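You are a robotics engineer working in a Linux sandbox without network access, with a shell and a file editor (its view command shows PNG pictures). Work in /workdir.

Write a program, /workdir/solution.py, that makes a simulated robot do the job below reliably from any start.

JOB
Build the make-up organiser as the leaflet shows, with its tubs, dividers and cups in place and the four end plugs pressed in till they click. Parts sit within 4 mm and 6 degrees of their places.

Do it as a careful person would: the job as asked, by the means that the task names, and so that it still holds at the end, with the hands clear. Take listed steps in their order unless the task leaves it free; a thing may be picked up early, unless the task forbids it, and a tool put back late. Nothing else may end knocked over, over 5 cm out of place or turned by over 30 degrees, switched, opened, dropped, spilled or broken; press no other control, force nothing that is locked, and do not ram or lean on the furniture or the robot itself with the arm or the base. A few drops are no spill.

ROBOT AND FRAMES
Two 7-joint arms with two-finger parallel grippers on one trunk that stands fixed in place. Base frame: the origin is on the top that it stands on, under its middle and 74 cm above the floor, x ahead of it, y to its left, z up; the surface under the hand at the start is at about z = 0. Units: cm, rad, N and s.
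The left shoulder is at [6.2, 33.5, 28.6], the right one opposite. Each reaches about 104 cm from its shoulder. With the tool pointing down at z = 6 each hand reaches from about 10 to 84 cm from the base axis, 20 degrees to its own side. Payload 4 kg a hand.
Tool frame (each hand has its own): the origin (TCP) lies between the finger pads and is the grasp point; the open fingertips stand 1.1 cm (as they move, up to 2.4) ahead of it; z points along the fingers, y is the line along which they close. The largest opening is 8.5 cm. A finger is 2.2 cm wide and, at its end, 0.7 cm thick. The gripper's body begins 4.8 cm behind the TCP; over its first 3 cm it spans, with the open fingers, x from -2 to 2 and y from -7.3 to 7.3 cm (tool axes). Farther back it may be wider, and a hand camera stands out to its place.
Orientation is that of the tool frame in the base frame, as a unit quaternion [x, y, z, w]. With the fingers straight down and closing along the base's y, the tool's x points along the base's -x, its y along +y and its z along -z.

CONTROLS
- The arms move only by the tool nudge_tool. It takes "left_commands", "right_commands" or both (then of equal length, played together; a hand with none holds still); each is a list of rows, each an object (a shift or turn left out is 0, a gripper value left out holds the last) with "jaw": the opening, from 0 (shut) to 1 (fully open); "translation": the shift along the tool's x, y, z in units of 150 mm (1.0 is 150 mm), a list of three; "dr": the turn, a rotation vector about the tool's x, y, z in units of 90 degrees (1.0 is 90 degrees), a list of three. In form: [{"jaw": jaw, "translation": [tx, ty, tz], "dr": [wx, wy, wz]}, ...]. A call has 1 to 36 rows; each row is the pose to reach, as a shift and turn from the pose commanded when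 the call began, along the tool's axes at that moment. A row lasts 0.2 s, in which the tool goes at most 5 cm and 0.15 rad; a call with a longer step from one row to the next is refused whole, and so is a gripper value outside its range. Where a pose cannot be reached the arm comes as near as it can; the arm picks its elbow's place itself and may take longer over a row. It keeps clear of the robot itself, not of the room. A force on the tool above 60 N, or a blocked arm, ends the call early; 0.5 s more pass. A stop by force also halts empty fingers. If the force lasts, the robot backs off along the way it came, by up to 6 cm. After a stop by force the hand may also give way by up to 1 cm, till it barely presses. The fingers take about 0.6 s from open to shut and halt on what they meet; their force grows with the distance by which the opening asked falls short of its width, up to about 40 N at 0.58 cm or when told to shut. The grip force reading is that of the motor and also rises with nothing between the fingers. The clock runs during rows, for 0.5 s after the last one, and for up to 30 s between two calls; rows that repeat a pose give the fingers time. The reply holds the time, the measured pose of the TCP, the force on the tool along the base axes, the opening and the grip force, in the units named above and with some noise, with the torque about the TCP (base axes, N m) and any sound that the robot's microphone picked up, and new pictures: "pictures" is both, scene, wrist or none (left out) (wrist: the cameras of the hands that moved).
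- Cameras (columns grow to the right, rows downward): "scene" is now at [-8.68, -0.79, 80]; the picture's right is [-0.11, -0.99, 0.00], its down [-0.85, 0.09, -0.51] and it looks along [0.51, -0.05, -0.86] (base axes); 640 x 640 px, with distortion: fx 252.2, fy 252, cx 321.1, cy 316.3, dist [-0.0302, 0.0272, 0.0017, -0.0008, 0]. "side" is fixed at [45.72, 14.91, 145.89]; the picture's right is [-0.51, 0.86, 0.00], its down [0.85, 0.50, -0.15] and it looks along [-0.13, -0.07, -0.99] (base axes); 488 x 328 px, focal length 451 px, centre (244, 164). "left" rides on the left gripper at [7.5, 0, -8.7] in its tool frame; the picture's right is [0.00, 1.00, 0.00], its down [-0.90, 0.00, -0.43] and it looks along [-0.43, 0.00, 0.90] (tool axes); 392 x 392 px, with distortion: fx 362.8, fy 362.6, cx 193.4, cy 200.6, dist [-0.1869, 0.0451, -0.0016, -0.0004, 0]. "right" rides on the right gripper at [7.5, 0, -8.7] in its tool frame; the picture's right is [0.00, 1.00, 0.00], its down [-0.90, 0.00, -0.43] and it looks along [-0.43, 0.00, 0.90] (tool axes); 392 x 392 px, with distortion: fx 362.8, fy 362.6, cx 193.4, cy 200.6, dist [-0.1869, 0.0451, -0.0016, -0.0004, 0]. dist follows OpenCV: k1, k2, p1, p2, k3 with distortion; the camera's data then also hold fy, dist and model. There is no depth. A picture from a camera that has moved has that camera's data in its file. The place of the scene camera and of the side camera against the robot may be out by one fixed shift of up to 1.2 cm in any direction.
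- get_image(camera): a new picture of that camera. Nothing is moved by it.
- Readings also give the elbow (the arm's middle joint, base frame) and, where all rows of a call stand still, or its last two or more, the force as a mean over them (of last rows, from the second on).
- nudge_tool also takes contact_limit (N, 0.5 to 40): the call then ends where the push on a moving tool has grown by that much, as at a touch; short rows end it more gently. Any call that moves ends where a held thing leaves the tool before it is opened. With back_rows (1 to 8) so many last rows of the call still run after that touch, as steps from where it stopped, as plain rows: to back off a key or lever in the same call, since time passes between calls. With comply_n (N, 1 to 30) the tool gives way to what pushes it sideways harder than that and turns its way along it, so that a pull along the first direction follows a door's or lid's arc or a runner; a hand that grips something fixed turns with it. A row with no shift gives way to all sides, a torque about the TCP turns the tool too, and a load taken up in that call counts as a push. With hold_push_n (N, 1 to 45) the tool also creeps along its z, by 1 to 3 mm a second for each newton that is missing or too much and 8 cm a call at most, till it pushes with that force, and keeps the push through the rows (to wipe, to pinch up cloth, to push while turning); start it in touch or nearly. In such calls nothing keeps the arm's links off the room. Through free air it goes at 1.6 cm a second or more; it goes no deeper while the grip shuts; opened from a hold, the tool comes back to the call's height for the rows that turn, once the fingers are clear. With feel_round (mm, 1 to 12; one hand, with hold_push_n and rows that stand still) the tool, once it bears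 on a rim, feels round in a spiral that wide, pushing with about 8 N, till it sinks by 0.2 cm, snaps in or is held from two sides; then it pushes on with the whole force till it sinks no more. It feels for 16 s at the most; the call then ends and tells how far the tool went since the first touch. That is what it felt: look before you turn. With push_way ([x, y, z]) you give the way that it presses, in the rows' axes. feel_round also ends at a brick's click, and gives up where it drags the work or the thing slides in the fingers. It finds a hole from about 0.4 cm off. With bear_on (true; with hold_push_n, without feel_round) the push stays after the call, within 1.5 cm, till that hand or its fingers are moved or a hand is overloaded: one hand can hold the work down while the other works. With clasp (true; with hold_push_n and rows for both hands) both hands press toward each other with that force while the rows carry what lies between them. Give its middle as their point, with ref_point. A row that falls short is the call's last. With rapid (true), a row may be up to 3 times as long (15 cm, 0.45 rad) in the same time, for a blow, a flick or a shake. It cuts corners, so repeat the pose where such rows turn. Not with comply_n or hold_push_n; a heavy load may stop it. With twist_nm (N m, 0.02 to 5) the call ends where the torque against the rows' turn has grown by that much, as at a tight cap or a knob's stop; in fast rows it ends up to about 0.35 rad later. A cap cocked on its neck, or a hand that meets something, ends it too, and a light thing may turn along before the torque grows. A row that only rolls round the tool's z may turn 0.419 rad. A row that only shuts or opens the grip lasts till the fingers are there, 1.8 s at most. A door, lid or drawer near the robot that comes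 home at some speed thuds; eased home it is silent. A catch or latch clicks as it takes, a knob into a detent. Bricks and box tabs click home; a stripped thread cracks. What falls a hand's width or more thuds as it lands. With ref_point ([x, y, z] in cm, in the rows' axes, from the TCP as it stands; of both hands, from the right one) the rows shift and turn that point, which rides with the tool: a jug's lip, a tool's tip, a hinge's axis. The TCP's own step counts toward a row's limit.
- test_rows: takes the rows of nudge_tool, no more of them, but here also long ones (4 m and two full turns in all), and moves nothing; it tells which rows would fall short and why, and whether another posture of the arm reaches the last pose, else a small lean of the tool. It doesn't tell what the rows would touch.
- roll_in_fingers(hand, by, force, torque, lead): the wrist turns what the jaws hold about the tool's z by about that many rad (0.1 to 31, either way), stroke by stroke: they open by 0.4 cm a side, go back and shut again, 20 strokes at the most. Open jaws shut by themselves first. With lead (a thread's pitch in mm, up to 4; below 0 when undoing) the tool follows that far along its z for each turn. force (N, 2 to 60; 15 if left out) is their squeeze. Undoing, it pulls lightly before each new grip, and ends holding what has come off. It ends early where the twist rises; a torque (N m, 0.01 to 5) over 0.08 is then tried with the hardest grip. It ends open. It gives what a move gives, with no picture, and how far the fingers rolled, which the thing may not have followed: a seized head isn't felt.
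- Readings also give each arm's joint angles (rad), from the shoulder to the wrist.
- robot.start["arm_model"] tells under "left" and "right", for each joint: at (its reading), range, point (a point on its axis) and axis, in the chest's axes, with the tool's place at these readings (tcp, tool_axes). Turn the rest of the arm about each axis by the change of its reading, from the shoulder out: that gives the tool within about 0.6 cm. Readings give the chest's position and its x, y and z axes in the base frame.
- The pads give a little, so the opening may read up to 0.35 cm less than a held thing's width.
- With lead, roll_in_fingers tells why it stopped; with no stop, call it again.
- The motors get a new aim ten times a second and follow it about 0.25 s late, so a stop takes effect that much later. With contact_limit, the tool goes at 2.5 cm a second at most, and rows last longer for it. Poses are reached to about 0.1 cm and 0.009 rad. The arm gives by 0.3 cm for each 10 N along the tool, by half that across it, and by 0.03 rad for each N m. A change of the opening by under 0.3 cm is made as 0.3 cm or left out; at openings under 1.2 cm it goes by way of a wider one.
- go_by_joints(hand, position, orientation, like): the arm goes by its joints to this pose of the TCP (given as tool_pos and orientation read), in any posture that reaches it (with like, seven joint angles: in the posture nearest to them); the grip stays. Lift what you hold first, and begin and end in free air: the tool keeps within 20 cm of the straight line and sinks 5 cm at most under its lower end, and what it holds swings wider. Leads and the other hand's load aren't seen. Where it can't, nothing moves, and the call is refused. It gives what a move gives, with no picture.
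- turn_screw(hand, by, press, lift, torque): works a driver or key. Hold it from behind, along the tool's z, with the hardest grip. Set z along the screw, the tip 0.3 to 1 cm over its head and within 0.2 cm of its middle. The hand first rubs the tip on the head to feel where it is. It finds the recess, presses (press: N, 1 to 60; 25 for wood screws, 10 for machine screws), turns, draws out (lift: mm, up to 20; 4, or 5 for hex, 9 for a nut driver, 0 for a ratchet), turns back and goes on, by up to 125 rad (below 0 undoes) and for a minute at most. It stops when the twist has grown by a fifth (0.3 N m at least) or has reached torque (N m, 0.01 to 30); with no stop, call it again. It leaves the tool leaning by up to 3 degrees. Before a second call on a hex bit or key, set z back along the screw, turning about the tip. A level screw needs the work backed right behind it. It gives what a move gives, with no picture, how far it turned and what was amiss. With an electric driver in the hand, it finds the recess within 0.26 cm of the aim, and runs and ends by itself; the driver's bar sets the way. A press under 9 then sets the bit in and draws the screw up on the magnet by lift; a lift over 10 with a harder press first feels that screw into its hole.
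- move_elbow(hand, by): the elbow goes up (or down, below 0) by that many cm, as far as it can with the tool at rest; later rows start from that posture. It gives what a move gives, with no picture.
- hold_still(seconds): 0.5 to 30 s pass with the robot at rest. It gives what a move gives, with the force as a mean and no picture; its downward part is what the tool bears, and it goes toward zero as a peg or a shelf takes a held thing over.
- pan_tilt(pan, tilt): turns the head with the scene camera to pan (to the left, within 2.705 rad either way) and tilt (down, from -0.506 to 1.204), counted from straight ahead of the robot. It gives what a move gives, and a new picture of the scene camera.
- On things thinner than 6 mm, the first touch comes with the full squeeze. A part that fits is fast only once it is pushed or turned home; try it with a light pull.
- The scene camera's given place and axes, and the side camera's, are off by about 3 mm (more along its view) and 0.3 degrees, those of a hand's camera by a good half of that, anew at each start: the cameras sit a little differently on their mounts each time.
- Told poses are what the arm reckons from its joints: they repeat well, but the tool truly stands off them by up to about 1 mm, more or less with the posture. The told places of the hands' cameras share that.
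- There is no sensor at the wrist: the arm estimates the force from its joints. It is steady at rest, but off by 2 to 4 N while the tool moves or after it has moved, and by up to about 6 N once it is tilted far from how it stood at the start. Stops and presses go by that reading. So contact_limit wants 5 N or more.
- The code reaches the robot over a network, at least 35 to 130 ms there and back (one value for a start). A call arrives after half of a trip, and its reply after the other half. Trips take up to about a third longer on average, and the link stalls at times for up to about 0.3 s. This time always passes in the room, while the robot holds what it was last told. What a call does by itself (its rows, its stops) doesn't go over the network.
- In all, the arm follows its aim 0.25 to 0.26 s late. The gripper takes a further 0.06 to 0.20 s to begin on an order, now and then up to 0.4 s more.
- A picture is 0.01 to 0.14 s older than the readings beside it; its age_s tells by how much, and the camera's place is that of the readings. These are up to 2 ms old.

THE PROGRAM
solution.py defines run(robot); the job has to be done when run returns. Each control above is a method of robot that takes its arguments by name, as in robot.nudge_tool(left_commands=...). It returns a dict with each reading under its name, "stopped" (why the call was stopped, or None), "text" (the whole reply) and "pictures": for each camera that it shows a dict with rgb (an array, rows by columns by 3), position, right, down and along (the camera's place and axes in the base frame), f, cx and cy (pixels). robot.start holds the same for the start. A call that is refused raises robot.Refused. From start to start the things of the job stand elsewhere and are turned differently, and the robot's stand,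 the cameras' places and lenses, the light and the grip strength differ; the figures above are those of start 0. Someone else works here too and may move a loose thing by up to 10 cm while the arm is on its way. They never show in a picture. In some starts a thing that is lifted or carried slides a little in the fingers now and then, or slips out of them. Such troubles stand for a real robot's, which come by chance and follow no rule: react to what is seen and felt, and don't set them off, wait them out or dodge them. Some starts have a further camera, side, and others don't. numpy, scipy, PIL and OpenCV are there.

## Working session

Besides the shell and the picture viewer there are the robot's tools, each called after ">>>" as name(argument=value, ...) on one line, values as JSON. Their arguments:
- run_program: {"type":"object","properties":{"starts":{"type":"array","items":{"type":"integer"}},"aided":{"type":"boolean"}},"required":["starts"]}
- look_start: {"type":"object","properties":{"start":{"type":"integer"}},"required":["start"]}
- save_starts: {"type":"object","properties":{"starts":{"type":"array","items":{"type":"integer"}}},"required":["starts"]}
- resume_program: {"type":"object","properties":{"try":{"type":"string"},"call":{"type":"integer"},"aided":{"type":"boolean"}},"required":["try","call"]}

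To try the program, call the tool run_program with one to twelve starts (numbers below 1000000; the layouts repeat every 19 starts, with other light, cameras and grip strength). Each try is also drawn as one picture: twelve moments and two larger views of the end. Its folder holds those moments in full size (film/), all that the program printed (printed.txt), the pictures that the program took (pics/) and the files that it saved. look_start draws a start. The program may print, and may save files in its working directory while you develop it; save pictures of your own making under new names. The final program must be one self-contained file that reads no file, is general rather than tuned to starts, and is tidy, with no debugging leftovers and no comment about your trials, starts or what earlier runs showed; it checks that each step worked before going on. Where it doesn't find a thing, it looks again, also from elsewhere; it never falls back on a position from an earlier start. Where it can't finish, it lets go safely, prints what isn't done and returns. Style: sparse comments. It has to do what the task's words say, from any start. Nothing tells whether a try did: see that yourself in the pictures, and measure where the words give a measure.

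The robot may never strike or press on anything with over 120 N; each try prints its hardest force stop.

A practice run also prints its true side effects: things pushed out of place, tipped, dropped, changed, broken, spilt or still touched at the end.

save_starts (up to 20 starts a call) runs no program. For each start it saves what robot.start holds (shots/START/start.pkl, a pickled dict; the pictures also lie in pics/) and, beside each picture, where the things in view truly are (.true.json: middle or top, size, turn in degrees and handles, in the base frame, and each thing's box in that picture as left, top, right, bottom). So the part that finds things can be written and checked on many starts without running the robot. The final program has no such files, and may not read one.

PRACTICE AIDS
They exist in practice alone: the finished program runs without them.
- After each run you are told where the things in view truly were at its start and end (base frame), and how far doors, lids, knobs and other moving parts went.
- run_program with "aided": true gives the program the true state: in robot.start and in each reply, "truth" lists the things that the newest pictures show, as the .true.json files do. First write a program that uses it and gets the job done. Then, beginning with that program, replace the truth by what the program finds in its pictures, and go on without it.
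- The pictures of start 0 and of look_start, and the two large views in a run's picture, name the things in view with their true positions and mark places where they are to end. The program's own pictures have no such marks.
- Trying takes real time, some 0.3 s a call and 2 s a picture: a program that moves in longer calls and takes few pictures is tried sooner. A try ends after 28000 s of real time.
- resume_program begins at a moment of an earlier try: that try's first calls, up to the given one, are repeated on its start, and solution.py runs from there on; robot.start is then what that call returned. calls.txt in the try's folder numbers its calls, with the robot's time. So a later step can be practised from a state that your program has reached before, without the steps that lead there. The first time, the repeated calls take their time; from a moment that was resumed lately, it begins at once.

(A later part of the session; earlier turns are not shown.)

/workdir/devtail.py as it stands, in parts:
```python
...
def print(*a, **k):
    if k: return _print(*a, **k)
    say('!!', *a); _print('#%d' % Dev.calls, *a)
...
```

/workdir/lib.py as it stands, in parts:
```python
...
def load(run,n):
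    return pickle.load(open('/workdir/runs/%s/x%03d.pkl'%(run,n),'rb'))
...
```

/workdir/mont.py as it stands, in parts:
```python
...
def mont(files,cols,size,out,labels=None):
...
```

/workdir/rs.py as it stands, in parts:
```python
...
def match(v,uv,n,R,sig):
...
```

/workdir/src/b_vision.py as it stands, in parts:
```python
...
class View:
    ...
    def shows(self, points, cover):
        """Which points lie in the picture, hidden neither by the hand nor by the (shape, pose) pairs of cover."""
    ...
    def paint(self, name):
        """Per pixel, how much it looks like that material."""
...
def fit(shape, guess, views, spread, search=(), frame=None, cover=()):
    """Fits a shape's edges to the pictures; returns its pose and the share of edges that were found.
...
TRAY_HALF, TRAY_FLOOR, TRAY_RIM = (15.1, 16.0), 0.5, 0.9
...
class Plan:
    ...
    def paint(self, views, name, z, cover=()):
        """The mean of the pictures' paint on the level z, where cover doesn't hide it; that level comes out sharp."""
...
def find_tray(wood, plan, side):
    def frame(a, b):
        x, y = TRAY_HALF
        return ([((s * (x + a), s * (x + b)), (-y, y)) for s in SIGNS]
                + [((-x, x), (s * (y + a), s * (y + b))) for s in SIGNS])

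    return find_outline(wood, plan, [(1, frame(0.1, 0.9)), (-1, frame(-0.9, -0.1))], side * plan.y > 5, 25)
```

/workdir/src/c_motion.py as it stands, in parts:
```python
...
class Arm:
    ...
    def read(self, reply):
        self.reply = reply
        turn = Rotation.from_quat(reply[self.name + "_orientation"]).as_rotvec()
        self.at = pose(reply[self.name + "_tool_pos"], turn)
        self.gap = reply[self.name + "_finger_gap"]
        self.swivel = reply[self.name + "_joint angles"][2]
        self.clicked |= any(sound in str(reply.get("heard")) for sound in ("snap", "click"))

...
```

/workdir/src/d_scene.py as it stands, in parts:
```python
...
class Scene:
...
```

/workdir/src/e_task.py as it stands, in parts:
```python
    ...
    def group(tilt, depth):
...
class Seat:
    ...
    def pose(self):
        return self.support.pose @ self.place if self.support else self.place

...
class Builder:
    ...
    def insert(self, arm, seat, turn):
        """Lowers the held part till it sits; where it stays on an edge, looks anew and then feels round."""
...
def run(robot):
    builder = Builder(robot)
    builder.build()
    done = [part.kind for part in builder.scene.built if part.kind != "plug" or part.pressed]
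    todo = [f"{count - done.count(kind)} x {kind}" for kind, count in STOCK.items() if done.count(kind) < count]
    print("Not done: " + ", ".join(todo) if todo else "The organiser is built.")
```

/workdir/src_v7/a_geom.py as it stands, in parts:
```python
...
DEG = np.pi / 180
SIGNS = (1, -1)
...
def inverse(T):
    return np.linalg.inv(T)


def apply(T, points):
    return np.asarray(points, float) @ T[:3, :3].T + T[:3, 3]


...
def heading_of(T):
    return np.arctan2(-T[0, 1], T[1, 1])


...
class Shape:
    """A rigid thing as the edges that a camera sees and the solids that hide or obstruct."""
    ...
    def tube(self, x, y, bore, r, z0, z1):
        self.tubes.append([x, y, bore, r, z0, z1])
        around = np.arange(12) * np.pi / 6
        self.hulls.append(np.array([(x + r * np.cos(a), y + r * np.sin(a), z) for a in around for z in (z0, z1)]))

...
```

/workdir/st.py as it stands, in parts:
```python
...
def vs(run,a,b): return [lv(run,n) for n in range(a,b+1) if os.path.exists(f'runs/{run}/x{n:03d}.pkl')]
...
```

```bash
cd /workdir && cat mont.py | head -20; python - <<'EOF'
import cv2,numpy as np
def m(run,names,out):
    ims=[]
    for n in names:
        im=cv2.imread('runs/%s/pics/%s.png'%(run,n)); cv2.putText(im,n,(5,20),0,.6,(0,255,255),2); ims.append(im)
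    while len(ims)%4: ims.append(0*ims[0])
    cv2.imwrite(out,np.vstack([np.hstack(ims[i:i+4]) for i in range(0,len(ims),4)]))
m('035_start72',['289_right','290_right','291_right','296_right','330_right','331_right','372_left','373_left'],'v/a.png')
EOF
```

```text
import sys,cv2,numpy as np
def mont(files,cols,size,out,labels=None):
    ims=[]
    for i,f in enumerate(files):
        im=cv2.imread(f) if isinstance(f,str) else f
        if im is None: im=np.zeros((size,size,3),np.uint8)
        s=size/max(im.shape[:2]); im=cv2.resize(im,None,fx=s,fy=s,interpolation=cv2.INTER_AREA if s<1 else cv2.INTER_CUBIC)
        c=np.zeros((size,size,3),np.uint8); c[:im.shape[0],:im.shape[1]]=im[:size,:size]
        cv2.putText(c,str(labels[i] if labels else (f[-24:] if isinstance(f,str) else i)),(4,16),0,0.5,(0,255,255),1)
        ims.append(c)
    while len(ims)%cols: ims.append(np.zeros_like(ims[0]))
    cv2.imwrite(out,np.vstack([np.hstack(ims[i:i+cols]) for i in range(0,len(ims),cols)]))
if __name__=='__main__':
    mont(sys.argv[4:],int(sys.argv[1]),int(sys.argv[2]),sys.argv[3])
```

View /workdir/v/a.png

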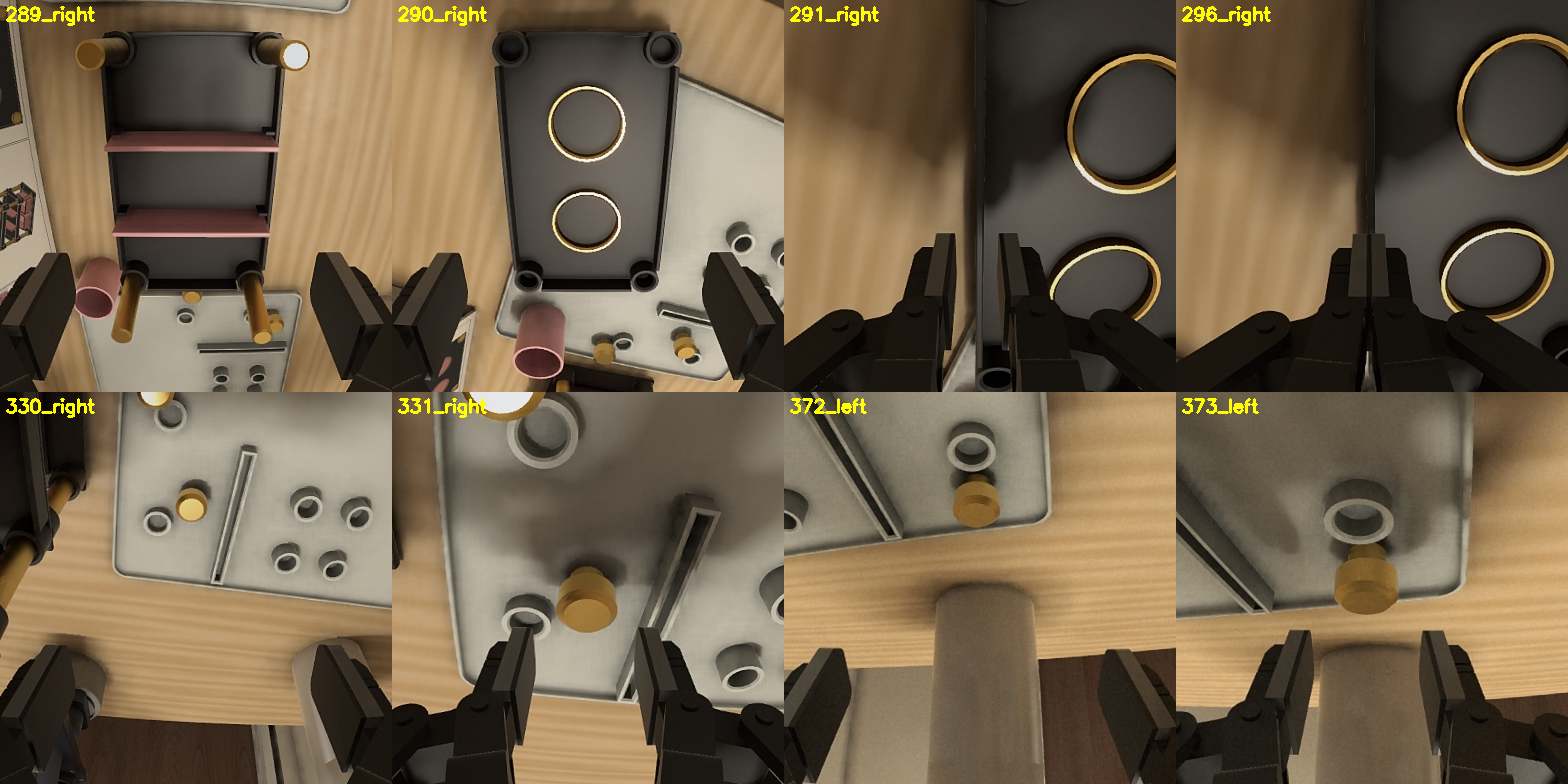

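```bash
cd /workdir && cat runs/035_start72/pics/373_left.json | head -c 600; echo; python - <<'EOF'
import cv2,numpy as np
from mont import mont
fs=['runs/035_start72/pics/%s.png'%n for n in ['377_left','380_left','381_left','382_left','383_left','384_left','385_left','390_right']]
fs+=['runs/035_start59/pics/%s.png'%n for n in ['397_left','398_left','402_left','405_left','423_right','424_right','426_right','430_left']]
mont(fs,4,392,'v/a.png',[f.split('start')[1].replace('/pics','') for f in fs])
EOF
sed -n '335,352p' runs/035_start72/calls.txt | tr '\n' ';'; echo; sed -n '352,378p' runs/035_start59/calls.txt | tr '\n' ';'
```

```text
{"position": [34.36, 28.1, 9.64], "right": [-0.191, -0.9816, -0.0033], "down": [-0.4839, 0.0912, 0.8704], "along": [-0.854, 0.1678, -0.4924], "f": 362.8, "cx": 193.4, "cy": 200.6, "fy": 362.6, "dist": [-0.1869, 0.0451, -0.0016, -0.0004, 0], "model": "radial", "age_s": 0.023}
335 1034.8 s nudge_tool;336 1038.9 s nudge_tool;337 1041.0 s nudge_tool;338 1042.4 s go_by_joints;339 1047.1 s nudge_tool;340 1049.5 s nudge_tool;341 1052.2 s nudge_tool;342 1055.1 s nudge_tool;343 1057.7 s nudge_tool;344 1060.2 s nudge_tool;345 1062.9 s nudge_tool;346 1071.6 s nudge_tool;347 1073.6 s nudge_tool;348 1075.2 s go_by_joints;349 1079.3 s nudge_tool;350 1082.5 s nudge_tool;351 1084.5 s nudge_tool;352 1086.0 s move_elbow;
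352 1086.9 s nudge_tool;353 1089.0 s nudge_tool;354 1092.5 s nudge_tool;355 1097.2 s nudge_tool;356 1099.6 s nudge_tool;357 1102.3 s nudge_tool;358 1105.2 s nudge_tool;359 1107.9 s nudge_tool;360 1110.4 s nudge_tool;361 1113.1 s nudge_tool;362 1117.3 s nudge_tool;363 1119.3 s nudge_tool;364 1121.2 s go_by_joints;365 1125.9 s nudge_tool;366 1128.3 s nudge_tool;367 1131.0 s nudge_tool;368 1133.9 s nudge_tool;369 1136.6 s nudge_tool;370 1139.1 s nudge_tool;371 1141.8 s nudge_tool;372 1149.9 s nudge_tool;373 1152.7 s nudge_tool;374 1155.4 s nudge_tool;375 1157.4 s move_elbow;376 1161.2 s nudge_tool;377 1172.2 s nudge_tool;378 1175.1 s go_by_joints;
```

View /workdir/v/a.png

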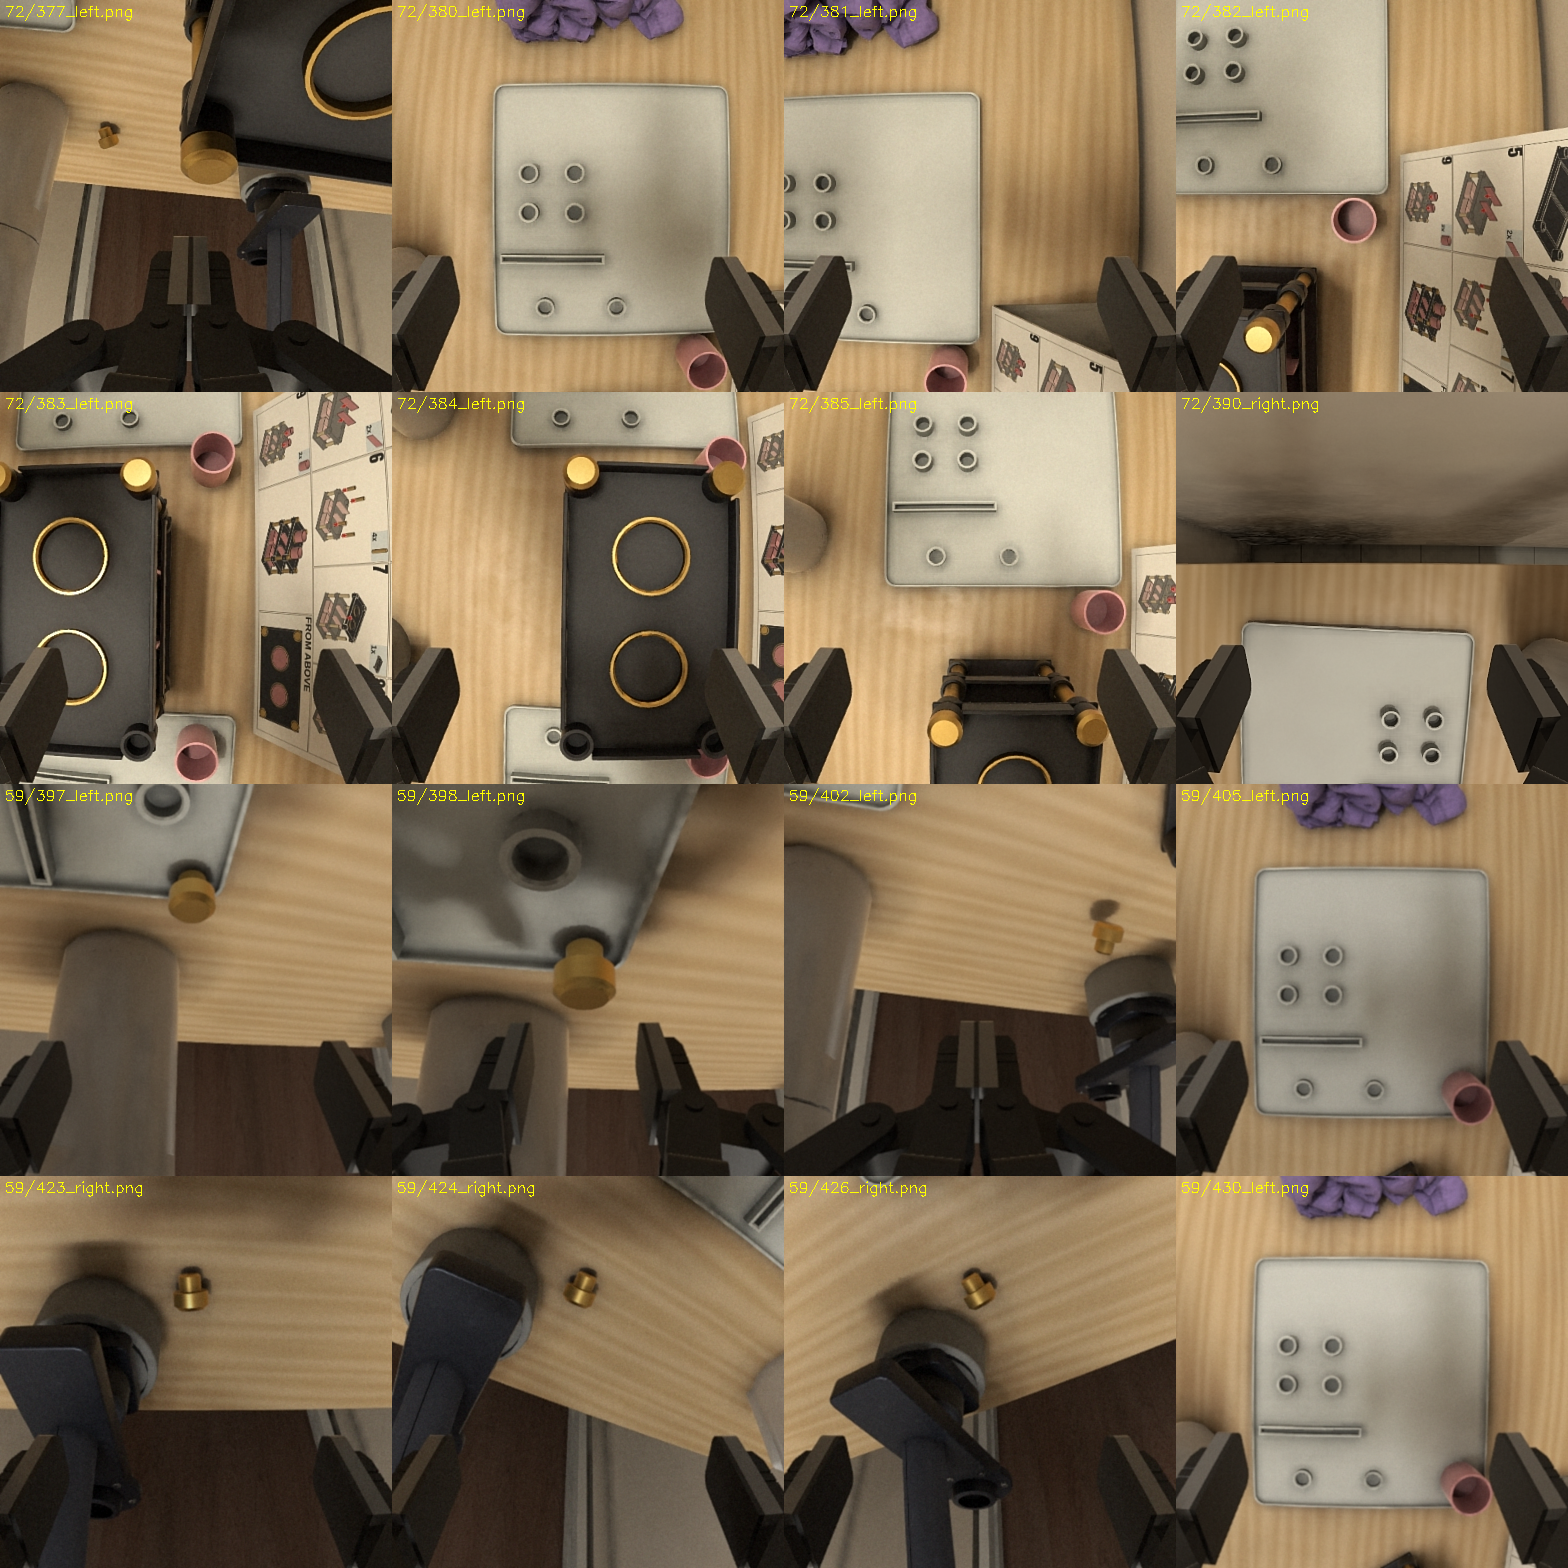

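```bash
cd /workdir && grep -h -A40 "== plug" runs/034_start4[3-9]/log.txt | grep -E "job|pushed|seated|pressed" | grep -v "cup" | cut -c1-100 | head -48; grep -h -A12 "== plug" runs/034_start4[34]/log.txt | grep -o "gap 2\.[0-9]*" | sort | uniq -c; python - <<'EOF'
import cv2,numpy as np,glob,re,pickle
from mont import mont
ims=[];labs=[]
for d in sorted(glob.glob('runs/034_start*'))[:12]:
    L=open(d+'/log.txt').read().split('\n')
    idx=[i for i,l in enumerate(L) if l.startswith('   job') and ' plu' in l][:2]
    for i in idx:
        ns=[int(re.match(r'\s+#(\d+)',l).group(1)) for l in L[i:i+12] if re.match(r'\s+#\d+',l)]
        import os
        ns=[n for n in ns if os.path.exists(d+'/x%03d.pkl'%n)]
        p=pickle.load(open(d+'/x%03d.pkl'%ns[1],'rb'))[0]
        ims.append(p['rgb'][20:300,56:336,::-1].copy()); labs.append(d[-2:])
mont(ims,6,250,'v/a.png',labs)
EOF
```

```text
   job right plu84[ 35.2 -15.1   1.8] tilt 15 in part 15 open 3.8 pick
    pushed [0.09 0.05 0.42]
    fit65 measure_seated v[270] d [-0.03  0.02  0.47] r [-0.1 -0.3  0. ] s 0.78 at [44.73 11.57 19.4
    seated [-0.02  0.03  0.47] 0.78
    pressed [ 0.1  0.1 -0.1] True
   job right plu75[ 29.6 -15.5   1.8] tilt 15 in part 15 open 3.8 pick
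    pushed [0.1  0.06 0.53]
    fit69 measure_seated v[287] d [0.04 0.   0.62] r [-0.5 -0.3  0. ] s 0.73 at [47.41  1.28 19.62]
    seated [ 0.04 -0.01  0.62] 0.73
    pressed [ 0.13  0.08 -0.11] True
   job left plu83[35.3 22.2  1.8] tilt 15 in part 15 open 3.8 pick
    pushed [ 0.03 -0.03  0.55]
    fit73 measure_seated v[307] d [-0.01  0.05  0.62] r [-0.   0.1 -0. ] s 0.79 at [25.63  6.67 19.6
    seated [0.   0.05 0.62] 0.79
    pressed [ 0.11 -0.17 -0.13] True
   job left plu79[29.8 24.   1.8] tilt 15 in part 15 open 3.8 pick
    pushed [-0.01 -0.11  0.32]
    fit77 measure_seated v[327] d [-0.03 -0.01  0.41] r [0.1 0.  0. ] s 0.85 at [28.3  -3.67 19.42]
    seated [-0.03 -0.    0.41] 0.85
    pressed [ 0.1  -0.23 -0.12] True
   job right plu79[ 18.3 -16.3   1.8] tilt 25 in part 25 open 3.8 pick
    pushed [0.06 0.18 0.31]
    fit68 measure_seated v[281] d [0.02 0.02 0.39] r [ 1.1 -0.2 -0. ] s 0.84 at [38.63 15.61 19.39]
    seated [ 0.02 -0.02  0.39] 0.84
    pressed [ 0.16  0.23 -0.12] True
   job left plu83[24.4 23.6  1.8] tilt 35 in part 35 open 3.8 pick
    pushed [-0.   -0.03  0.43]
    fit72 measure_seated v[300] d [-0.03  0.05  0.52] r [-0.9  0.3 -0. ] s 0.66 at [28.11 15.29 19.5
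    seated [0.05 0.03 0.52] 0.66
    pressed [ 0.24 -0.16 -0.12] True
   job left plu86[26.9 -8.8  1.3] tilt 25 in part 25 open 3.8 pick
    pushed [ 0.09 -0.1   0.54]
    fit76 measure_seated v[320] d [-0.03 -0.03  0.6 ] r [-0.4 -0.6 -0. ] s 0.81 at [39.18 -4.05 19.5
    seated [-0.03  0.03  0.6 ] 0.81
    pressed [ 0.27 -0.27 -0.13] True
   job left plu83[14.6 26.8  1.8] tilt 35 in part 35 open 3.8 pick
    pushed [ 0.05 -0.04  0.43]
    fit80 measure_seated v[341] d [-0.02 -0.04  0.47] r [-1.1 -0.3 -0. ] s 0.78 at [28.64 -4.34 19.4
    seated [-0.04  0.03  0.47] 0.78
    pressed [ 0.08 -0.22 -0.1 ] True
   job right plu83[ 28.3 -12.    1.8] tilt 15 in part 15 open 3.8 pick
    pushed [0.11 0.16 0.49]
    fit65 measure_seated v[278] d [-0.    0.04  0.62] r [ 0.2 -0.3  0. ] s 0.74 at [39.95 18.39 19.6
    seated [0.04 0.01 0.62] 0.74
    pressed [ 0.18  0.2  -0.13] True
   job left plu80[35.7 28.   1.9] tilt 15 in part 15 open 3.8 pick
    pushed [ 0.08 -0.01  0.53]
    fit69 measure_seated v[299] d [-0.02 -0.09  0.62] r [ 1.3 -0.4  0. ] s 0.74 at [29.55 19.84 19.6
      6 gap 2.43
     22 gap 2.48
```

View /workdir/v/a.png

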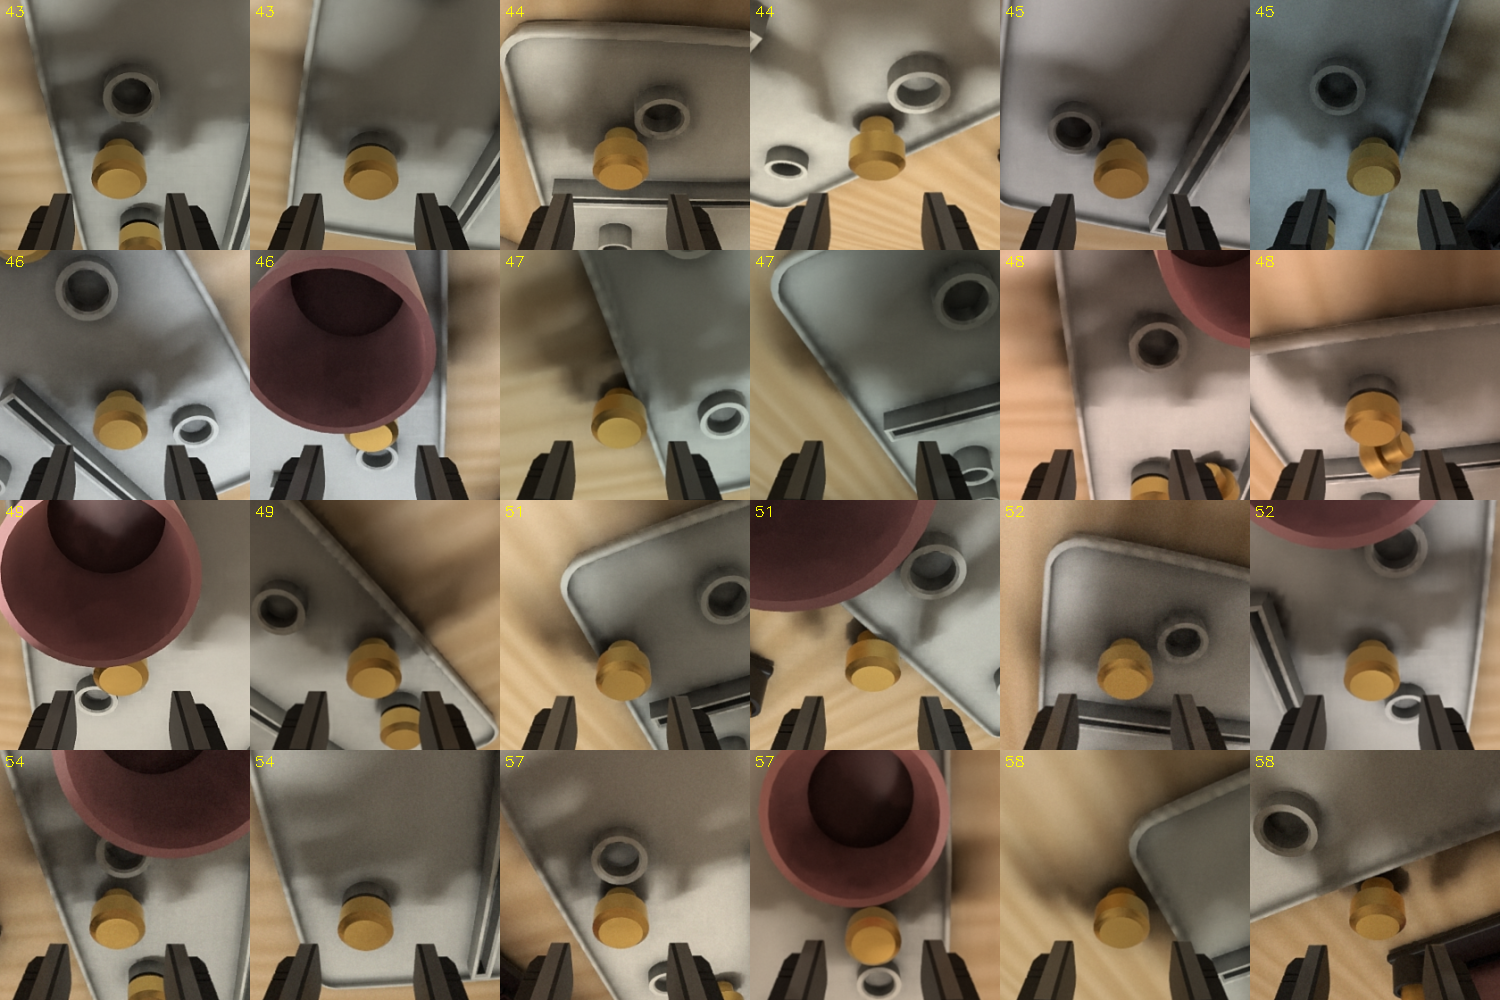

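```bash
cd /workdir && cat vf.py | head -40; cat st.py | head -30; cat lg.sh
```

```text
"""vf.py RUN fit numbers... : overlays"""
from dev import *
def lv(run,n):
    p,d,h,m,c=pickle.load(open(f'runs/{run}/x{n:03d}.pkl','rb')); cam=Camera(); cam.mount,cam.cast=m,c
    v=View({**d,'pictures':{h:p}},h,cam); v.n=n; v.d=d; return v
def mk(d):
    s=Shape(); s.__dict__.update(d); return s
def fits(run): return pickle.load(open(f'runs/{run}/fits.pkl','rb'))
if __name__=='__main__':
    import os; os.system('rm -f v/o.png'); run=sys.argv[1]; F=fits(run); ims=[]; lab=[]
    for a in sys.argv[2:]:
        if a[0]=='v' and not os.path.exists('runs/%s/x%03d.pkl'%(run,int(a[1:]))): print('no',a); continue
        if a[0]=='v': v=lv(run,int(a[1:])); ims.append(draw(v,[])); lab.append(a); continue
        vs,sh,g,T,cov=F[int(a)]; v=lv(run,vs[-1]); im=draw(v,[])
        for U,col in((T,(0,255,0)),):
            for q in outline(mk(sh),U,v,[(mk(c),W) for c,W in cov],np.eye(4))[0]: cv2.circle(im,tuple(np.round((q+.5)*2-.5).astype(int)),2,col,-1)
        ims.append(im); lab.append('fit%s v%d'%(a,vs[-1]))
    n=len(ims); mont(ims,min(n,2 if n<5 else 3),784 if n<3 else 620 if n<5 else 500,'v/o.png',lab)
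"""offline access to saved states"""
from dev import *
import io,zlib
from vf import lv,fits,mk
class FakeRobot:
    Refused=KeyError
    start=pickle.load(open('/workdir/shots/0/start.pkl','rb'))
class Unpick(pickle.Unpickler):
    def persistent_load(s,i): return FakeRobot if i=='robot' else FakeRobot.start if i=='reply' else globals()[i[6:]] if i.startswith('class') else SHAPES[i[6:]]
def state(run,n):
    b=Unpick(io.BytesIO(zlib.decompress(open(f'runs/{run}/state{n:03d}.bin','rb').read()))).load()
    for a in b.arms: a.home=Arm(FakeRobot,a.name,a.side).home; a.swivel=0
    b.scene.__dict__.setdefault('racks',[])
    return b
def tl(T): return round(np.sign(-T[2, 0]) * np.arccos(-T[2, 2] * .99999) / DEG)
def vs(run,a,b): return [lv(run,n) for n in range(a,b+1) if os.path.exists(f'runs/{run}/x{n:03d}.pkl')]
def ps(p): return '%s%d%s%s' % (p.kind[:3], 100 * p.score, p.middle.round(1), '' if p.pose[2, 2] > .999 else '/%.0f' % (np.arccos(max(-1, p.pose[2, 2])) / DEG))
def crops(views,shape,T,half=45,z=4):
    out=[]
    for v in views:
        c=v.project(apply(T,shape.middle)); M=np.array([[z,0,z*(half-c[0])],[0,z,z*(half-c[1])]],float)
        im=cv2.warpAffine(v.rgb,M,(2*half*z,)*2,flags=cv2.INTER_CUBIC).clip(0,255).astype(np.uint8)
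        for q in outline(shape,T,v,(),np.eye(4))[0]: cv2.circle(im,tuple(np.round(M@[*q,1]).astype(int)),1,(0,0,255),-1)
        out.append(im)
    return np.hstack(out)
#!/bin/bash
# lg.sh RUN from to  (by call numbers)
awk -v a=$2 -v b=$3 '/^  #/{n=substr($1,2)+0} n>=a&&n<=b' /workdir/runs/$1/log.txt | sed -E 's/\{"(left|right) joints allow[^}]*\}//; s/, "(left|right) joints allow[^]]*\]//; s/the force on the tool changed by as much as was asked[^"]*/touch/; s/stopped in row/row/; s/ nudge//; s/,? ?.hardest press of base[^}]*//; s/\{\}//; s/.contact_limit.: /lim/; s/.stopped.: //; s/ \((left|right) hand\)//; s/\b0\./\./g; s/ +/ /g; s/\[ /[/g' | cut -c1-${4:-200}
```

```bash
cd /workdir && cat dev.py | head -30; cat > r1.py <<'EOF'
from st import *
import glob,re
from multiprocessing import Pool
def ring(r,b,h):
    s=Shape(); s.tube(0,0,b,r,0,h); s.ring(0,0,r,h,32); s.ring(0,0,b,h,32); s.ring(0,0,r,0,32); return s
def one(run):
    V=vs(run,1,400); S=V[:12]
    sc=Scene(); wood=sc.plan.paint(S,'wood',TRAY_FLOOR); out=[]
    for side in SIGNS:
        T=find_tray(wood,sc.plan,side)
        line='%s %+d tray %s %.0f'%(run[-2:],side,T[:2,3].round(1),heading_of(T)/DEG)
        for x in(-8.4,.65):
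            G=T@pose((x,-12.4*side,TRAY_FLOOR)); sh=ring(1.2,.85,.9)
            near=sorted([v for v in V[-75:] if v.shows(apply(G,sh.points),()).all()],key=lambda v:np.linalg.norm(v.eye-G[:3,3]))[:4]
            if not near: continue
            U,s=fit(sh,G,near,(1.2,1.2,.03,.004,.004,1e-4),(0,1))
            line+=' | %s %.2f'%((inverse(T)@U)[:2,3].round(2),s)
            if s>.6: out.append((run,[v.n for v in near],U))
        print(line,flush=True)
    return out
if __name__=='__main__':
    R=Pool(2).map(one,[d.split('/')[1] for d in sorted(glob.glob('runs/034_start*'))])
    pickle.dump(sum(R,[]),open('/tmp/rings.pkl','wb'))
EOF
time python r1.py
```

```text
import glob,pickle,sys,time,json,re
exec(''.join(open(f).read() for f in sorted(glob.glob('/workdir/src/*.py'))))
from mont import mont
np.set_printoptions(precision=2,suppress=True,linewidth=200)
def rdir(s): return 'runs/005_start0' if s==0 else ('runs/006_start%d'%s if s<10 else 'runs/007_start%d'%s)
def loadviews(pat,cams=None):
    cams=cams or {'left':Camera(),'right':Camera()}; vs=[]
    for f in sorted(glob.glob(pat)):
        p,d,h=pickle.load(open(f,'rb'))[:3]; v=View({**d,'pictures':{h:p}},h,cams[h]); v.name=h; vs.append(v)
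    return vs,cams
def survey(s):
    vs,cams=loadviews(rdir(s)+'/x*.pkl')
    for h in cams: cams[h].calibrate([v for v in vs if v.name==h])
    return vs,cams
def draw(v,items,Z=2,gamma=.7):
    im=cv2.resize((255*(v.rgb[...,::-1]/255)**gamma).astype(np.uint8),None,fx=Z,fy=Z,interpolation=cv2.INTER_CUBIC)
    for k,(sh,T) in enumerate(items):
        px,n,_=outline(sh,T,v,[c for j,c in enumerate(items) if j!=k],np.eye(4))
        for a in px: cv2.circle(im,tuple(np.round((a+.5)*Z-.5).astype(int)),1,(0,255,0),-1)
    return im
NM={'rack base':'base','grooved shelf':'grooved shelf','ringed shelf':'ringed shelf','rack post':'post','little tub':'tub','brush cup':'cup','shelf divider':'divider'}
def truth(s):
    out=[]
    for t in json.load(open(f'shots/{s}/pics/000_scene.true.json'))['things'] if not os.path.exists(rdir(s)+'/start.pkl') else pickle.load(open(rdir(s)+'/start.pkl','rb'))['truth']:
        if t['name'] in NM: out.append((NM[t['name']],pose(np.array(t['centre'])-[0,0,t['size'][2]/2],(0,0,t['yaw']*DEG))))
    return out
import os
43 +1 tray [38.  36.4] 1 | [ -8.14 -12.22] 0.36 | [  0.54 -12.32] 0.75
45 +1 tray [70.2  5. ] -0 | [ -9.14 -11.94] 0.09 | [  1.31 -11.92] 0.30
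43 -1 tray [ 37.6 -28.4] -3 | [-8.4  12.28] 0.36 | [ 0.3  12.43] 0.71
45 -1 tray [ 36.4 -23. ] -7 | [-8.45 12.47] 0.74 | [ 0.58 12.43] 0.57
44 +1 tray [27.8 37. ] -2 | [ -8.64 -12.23] 0.71 | [  0.33 -12.31] 0.75
44 -1 tray [ 28.6 -26.6] -0 | [-8.54 12.28] 0.62 | [ 0.36 12.43] 0.53
46 +1 tray [28.2 27.6] -0 | [ -8.25 -12.28] 0.70 | [  0.78 -12.27] 0.64
46 -1 tray [ 28.4 -36.6] -0 | [-8.62 12.31] 0.74 | [ 0.44 12.29] 0.56
47 +1 tray [33.4 37.4] -0 | [ -8.47 -12.13] 0.59 | [  0.54 -12.15] 0.76
49 +1 tray [29.2 32.2] 6 | [ -8.54 -12.17] 0.40 | [  0.45 -12.28] 0.68
47 -1 tray [ 33.6 -26.6] -0 | [-8.55 12.32] 0.73 | [ 0.48 12.35] 0.72
49 -1 tray [ 32.2 -33.8] -0 | [-8.3 12.3] 0.40 | [ 0.58 12.48] 0.68
48 +1 tray [30.  32.6] -1 | [ -8.22 -12.66] 0.34 | [  0.79 -12.71] 0.43
51 +1 tray [38.2 37.6] -0 | [ -8.24 -12.21] 0.76 | [  0.81 -12.21] 0.72
48 -1 tray [ 32.6 -30.4] -3 | [-8.52 11.98] 0.50 | [ 0.37 12.1 ] 0.73
51 -1 tray [ 35.8 -25.8] -8 | [-8.24 12.18] 0.76 | [ 0.75 12.23] 0.62
52 +1 tray [38.2 37.6] -0 | [ -8.23 -12.32] 0.73 | [  0.77 -12.31] 0.33
57 +1 tray [38.  22.6] -0 | [ -8.5  -12.45] 0.71 | [  0.49 -12.38] 0.66
52 -1 tray [ 36.8 -25.4] -5 | [-8.37 12.16] 0.77 | [ 0.56 12.28] 0.66
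57 -1 tray [ 37.8 -36. ] -3 | [-8.62 12.26] 0.73 | [ 0.39 12.18] 0.63
54 +1 tray [35.2 27.2] -1 | [ -8.53 -12.35] 0.75 | [  0.44 -12.36] 0.50
58 +1 tray [33.6 42.4] -0 | [ -8.62 -12.06] 0.74 | [  0.36 -12.1 ] 0.68
58 -1 tray [ 33.6 -21.8] -0 | [-8.58 12.48] 0.78 | [ 0.5  12.53] 0.70
54 -1 tray [ 38.8 -36.6] -0 | [-8.5  12.17] 0.36 | [ 0.19 12.3 ] 0.32
real	0m27.906s
user	0m47.029s
sys	0m2.598s
```

```bash
cd /workdir && cat > r2.py <<'EOF'
from r1 import *
run='034_start45'
S=vs(run,1,40)[:12]; sc=Scene(); wood=sc.plan.paint(S,'wood',TRAY_FLOOR)
ims=[cv2.cvtColor((wood[::-1]*255).astype(np.uint8),cv2.COLOR_GRAY2BGR)]+[v.rgb[...,::-1].astype(np.uint8) for v in S[:3]]+[cv2.cvtColor((v.paint('wood')*255).astype(np.uint8),cv2.COLOR_GRAY2BGR) for v in S[:3]]+[S[6].rgb[...,::-1].astype(np.uint8)]
mont(ims,4,392,'v/a.png')
print(S[0].camera.cast,S[6].camera.cast)
R=pickle.load(open('/tmp/rings.pkl','rb'))[:14]
R=[([lv(run,n) for n in ns],U) for run,ns,U in R]
def sc(r,b,h): return np.mean([fit(ring(r,b,h),U,V,(.15,.15,.03,.004,.004,1e-4))[1] for V,U in R])
for r in(1.1,1.15,1.2,1.25,1.3): print('r',r,sc(r,.85,.9))
for h in(.7,.8,.9,1,1.1): print('h',h,sc(1.2,.85,h))
for b in(.8,.85,.9): print('b',b,sc(1.2,b,.9))
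EOF
time python r2.py
```

```text
[0. 0.] [0. 0.]
r 1.1 0.7015389961000045
r 1.15 0.7177694284729947
r 1.2 0.7108437686982391
r 1.25 0.6423703079025261
r 1.3 0.5932864544156807
h 0.7 0.6701226257762459
h 0.8 0.703026353707486
h 0.9 0.7108437686982391
h 1 0.6972841231495821
h 1.1 0.6221445485126967
b 0.8 0.6861992652947918
b 0.85 0.7108437686982391
b 0.9 0.7041735127905235
real	0m4.:00s
user	0m4.843s
sys	0m0.282s
```

View /workdir/v/a.png

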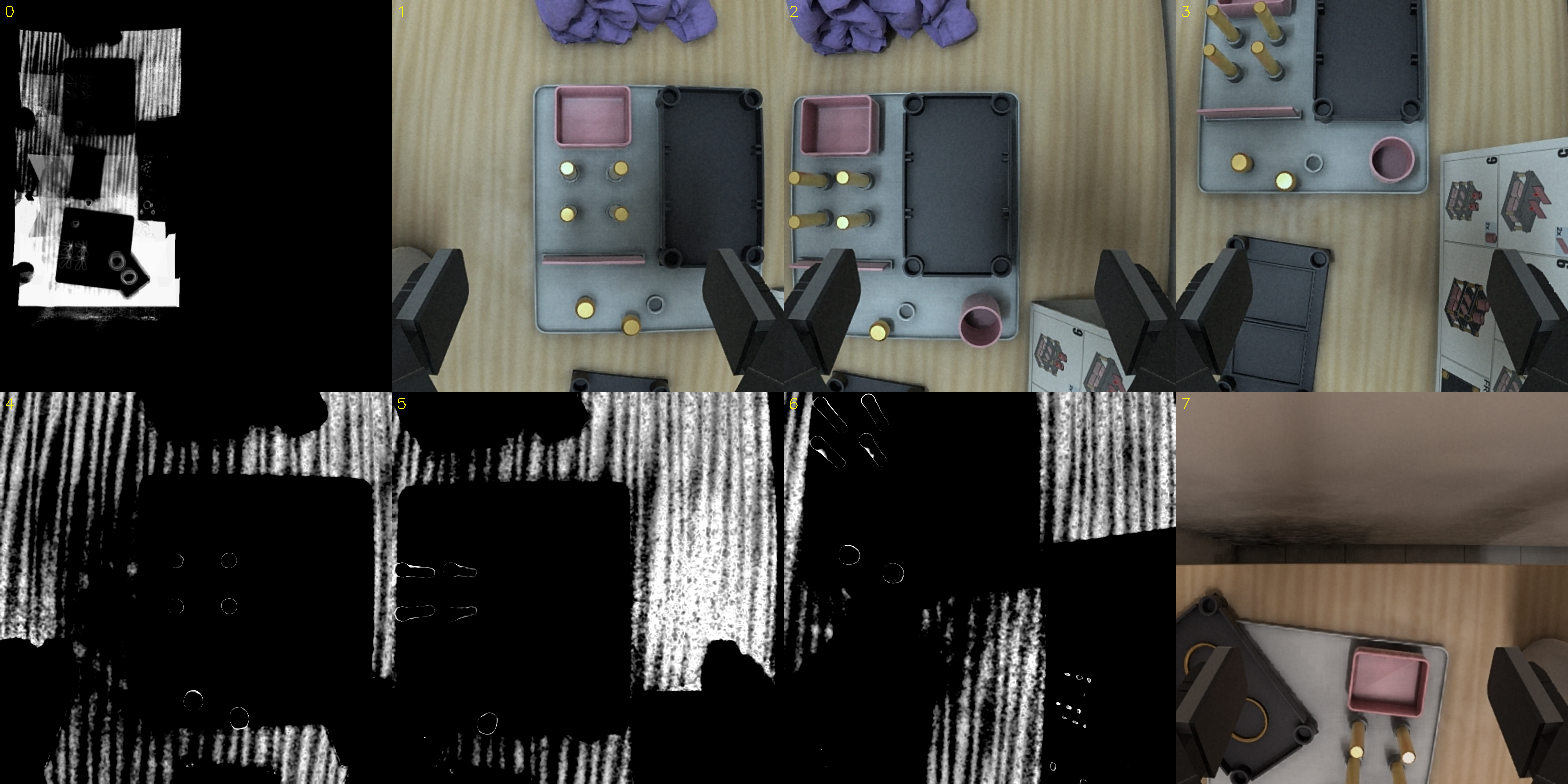

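```bash
cd /workdir && python - <<'EOF'
import re
s=open('r1.py').read()
s=s.replace("S=V[:12]\n","S=V[:12]\n    for v in S: v.camera=next(w.camera for w in V[20:] if (w.d is not None and ('left' if w.data['f']==0 else w.hand_name))==v.hand_name)\n")
s=s.replace("ring(1.2,.85,.9)","ring(1.15,.85,.9)")
open('r1.py','w').write(s)
s=open('vf.py').read()
s=s.replace("v.n=n; v.d=d;","v.n=n; v.d=d; v.hand_name=h;")
open('vf.py','w').write(s)
EOF
python r1.py | awk '{print}' > /tmp/o.txt; python - <<'EOF'
import re,numpy as np
A=[]
for l in open('/tmp/o.txt'):
    side=int(l.split()[1])
    for k,m in enumerate(re.findall(r'\| \[(.*?)\] ([\d.]+)',l)):
        x,y=map(float,m[0].split())
        if float(m[1])>.55: A.append((k,side,x,y*side))
A=np.array(A)
for k in(0,1):
  for s in(1,-1):
    a=A[(A[:,0]==k)&(A[:,1]==s)][:,2:]; print(k,s,len(a),a.mean(0).round(2),abs(a-a.mean(0)).max(0).round(2))
EOF
grep "^45" /tmp/o.txt
python - <<'EOF'
import json,numpy as np,cv2,sys
sys.path.insert(0,'/workdir')
# where the plug of start 59 lay
P=[];D=[]
for n,(u,v) in (('423',(191,112)),('424',(188,110)),('426',(195,112))):
    j=json.load(open(f'/workdir/runs/035_start59/pics/{n}_right.json'))
    x,y=cv2.undistortPoints(np.array([[[u,v]]],float),np.array([[j['f'],0,j['cx']],[0,j['fy'],j['cy']],[0,0,1]]),np.array(j['dist']))[0,0]
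    d=x*np.array(j['right'])+y*np.array(j['down'])+np.array(j['along']); p=np.array(j['position'])
    print(n,p,(p+d*(1.25-p[2])/d[2]).round(1))
j=json.load(open(f'/workdir/runs/035_start59/pics/423_right.json'))
for name,(u,v),z in (('foot front',(95,103),0),('foot right',(160,160),0),('edge',(250,233),0)):
    x,y=cv2.undistortPoints(np.array([[[u,v]]],float),np.array([[j['f'],0,j['cx']],[0,j['fy'],j['cy']],[0,0,1]]),np.array(j['dist']))[0,0]
    d=x*np.array(j['right'])+y*np.array(j['down'])+np.array(j['along']); p=np.array(j['position'])
    print(name,(p+d*(z-p[2])/d[2]).round(1))
EOF
```

```text
0 1 8 [ -8.38 -12.2 ] [0.19 0.16]
0 -1 8 [ -8.37 -12.28] [0.19 0.24]
1 1 9 [  0.62 -12.22] [0.19 0.17]
1 -1 11 [  0.6  -12.28] [0.2  0.24]
45 +1 tray [38.4 42.4] -0 | [ -9.31 -12.31] 0.37 | [  0.6  -12.09] 0.70
45 -1 tray [ 36.4 -22.8] -7 | [-8.38 12.26] 0.75 | [ 0.62 12.25] 0.57
423 [18.25 -7.5  23.7 ] [ 4.5 -7.4  1.2]
424 [1.781e+01 2.000e-02 2.620e+01] [ 4.4 -7.2  1.2]
426 [ 17.75 -15.14  26.24] [ 4.3 -7.6  1.2]
foot front [ 4.6 -0.2  0. ]
foot right [-0.9 -4.8  0. ]
edge [-10.5 -13.4   0. ]
```

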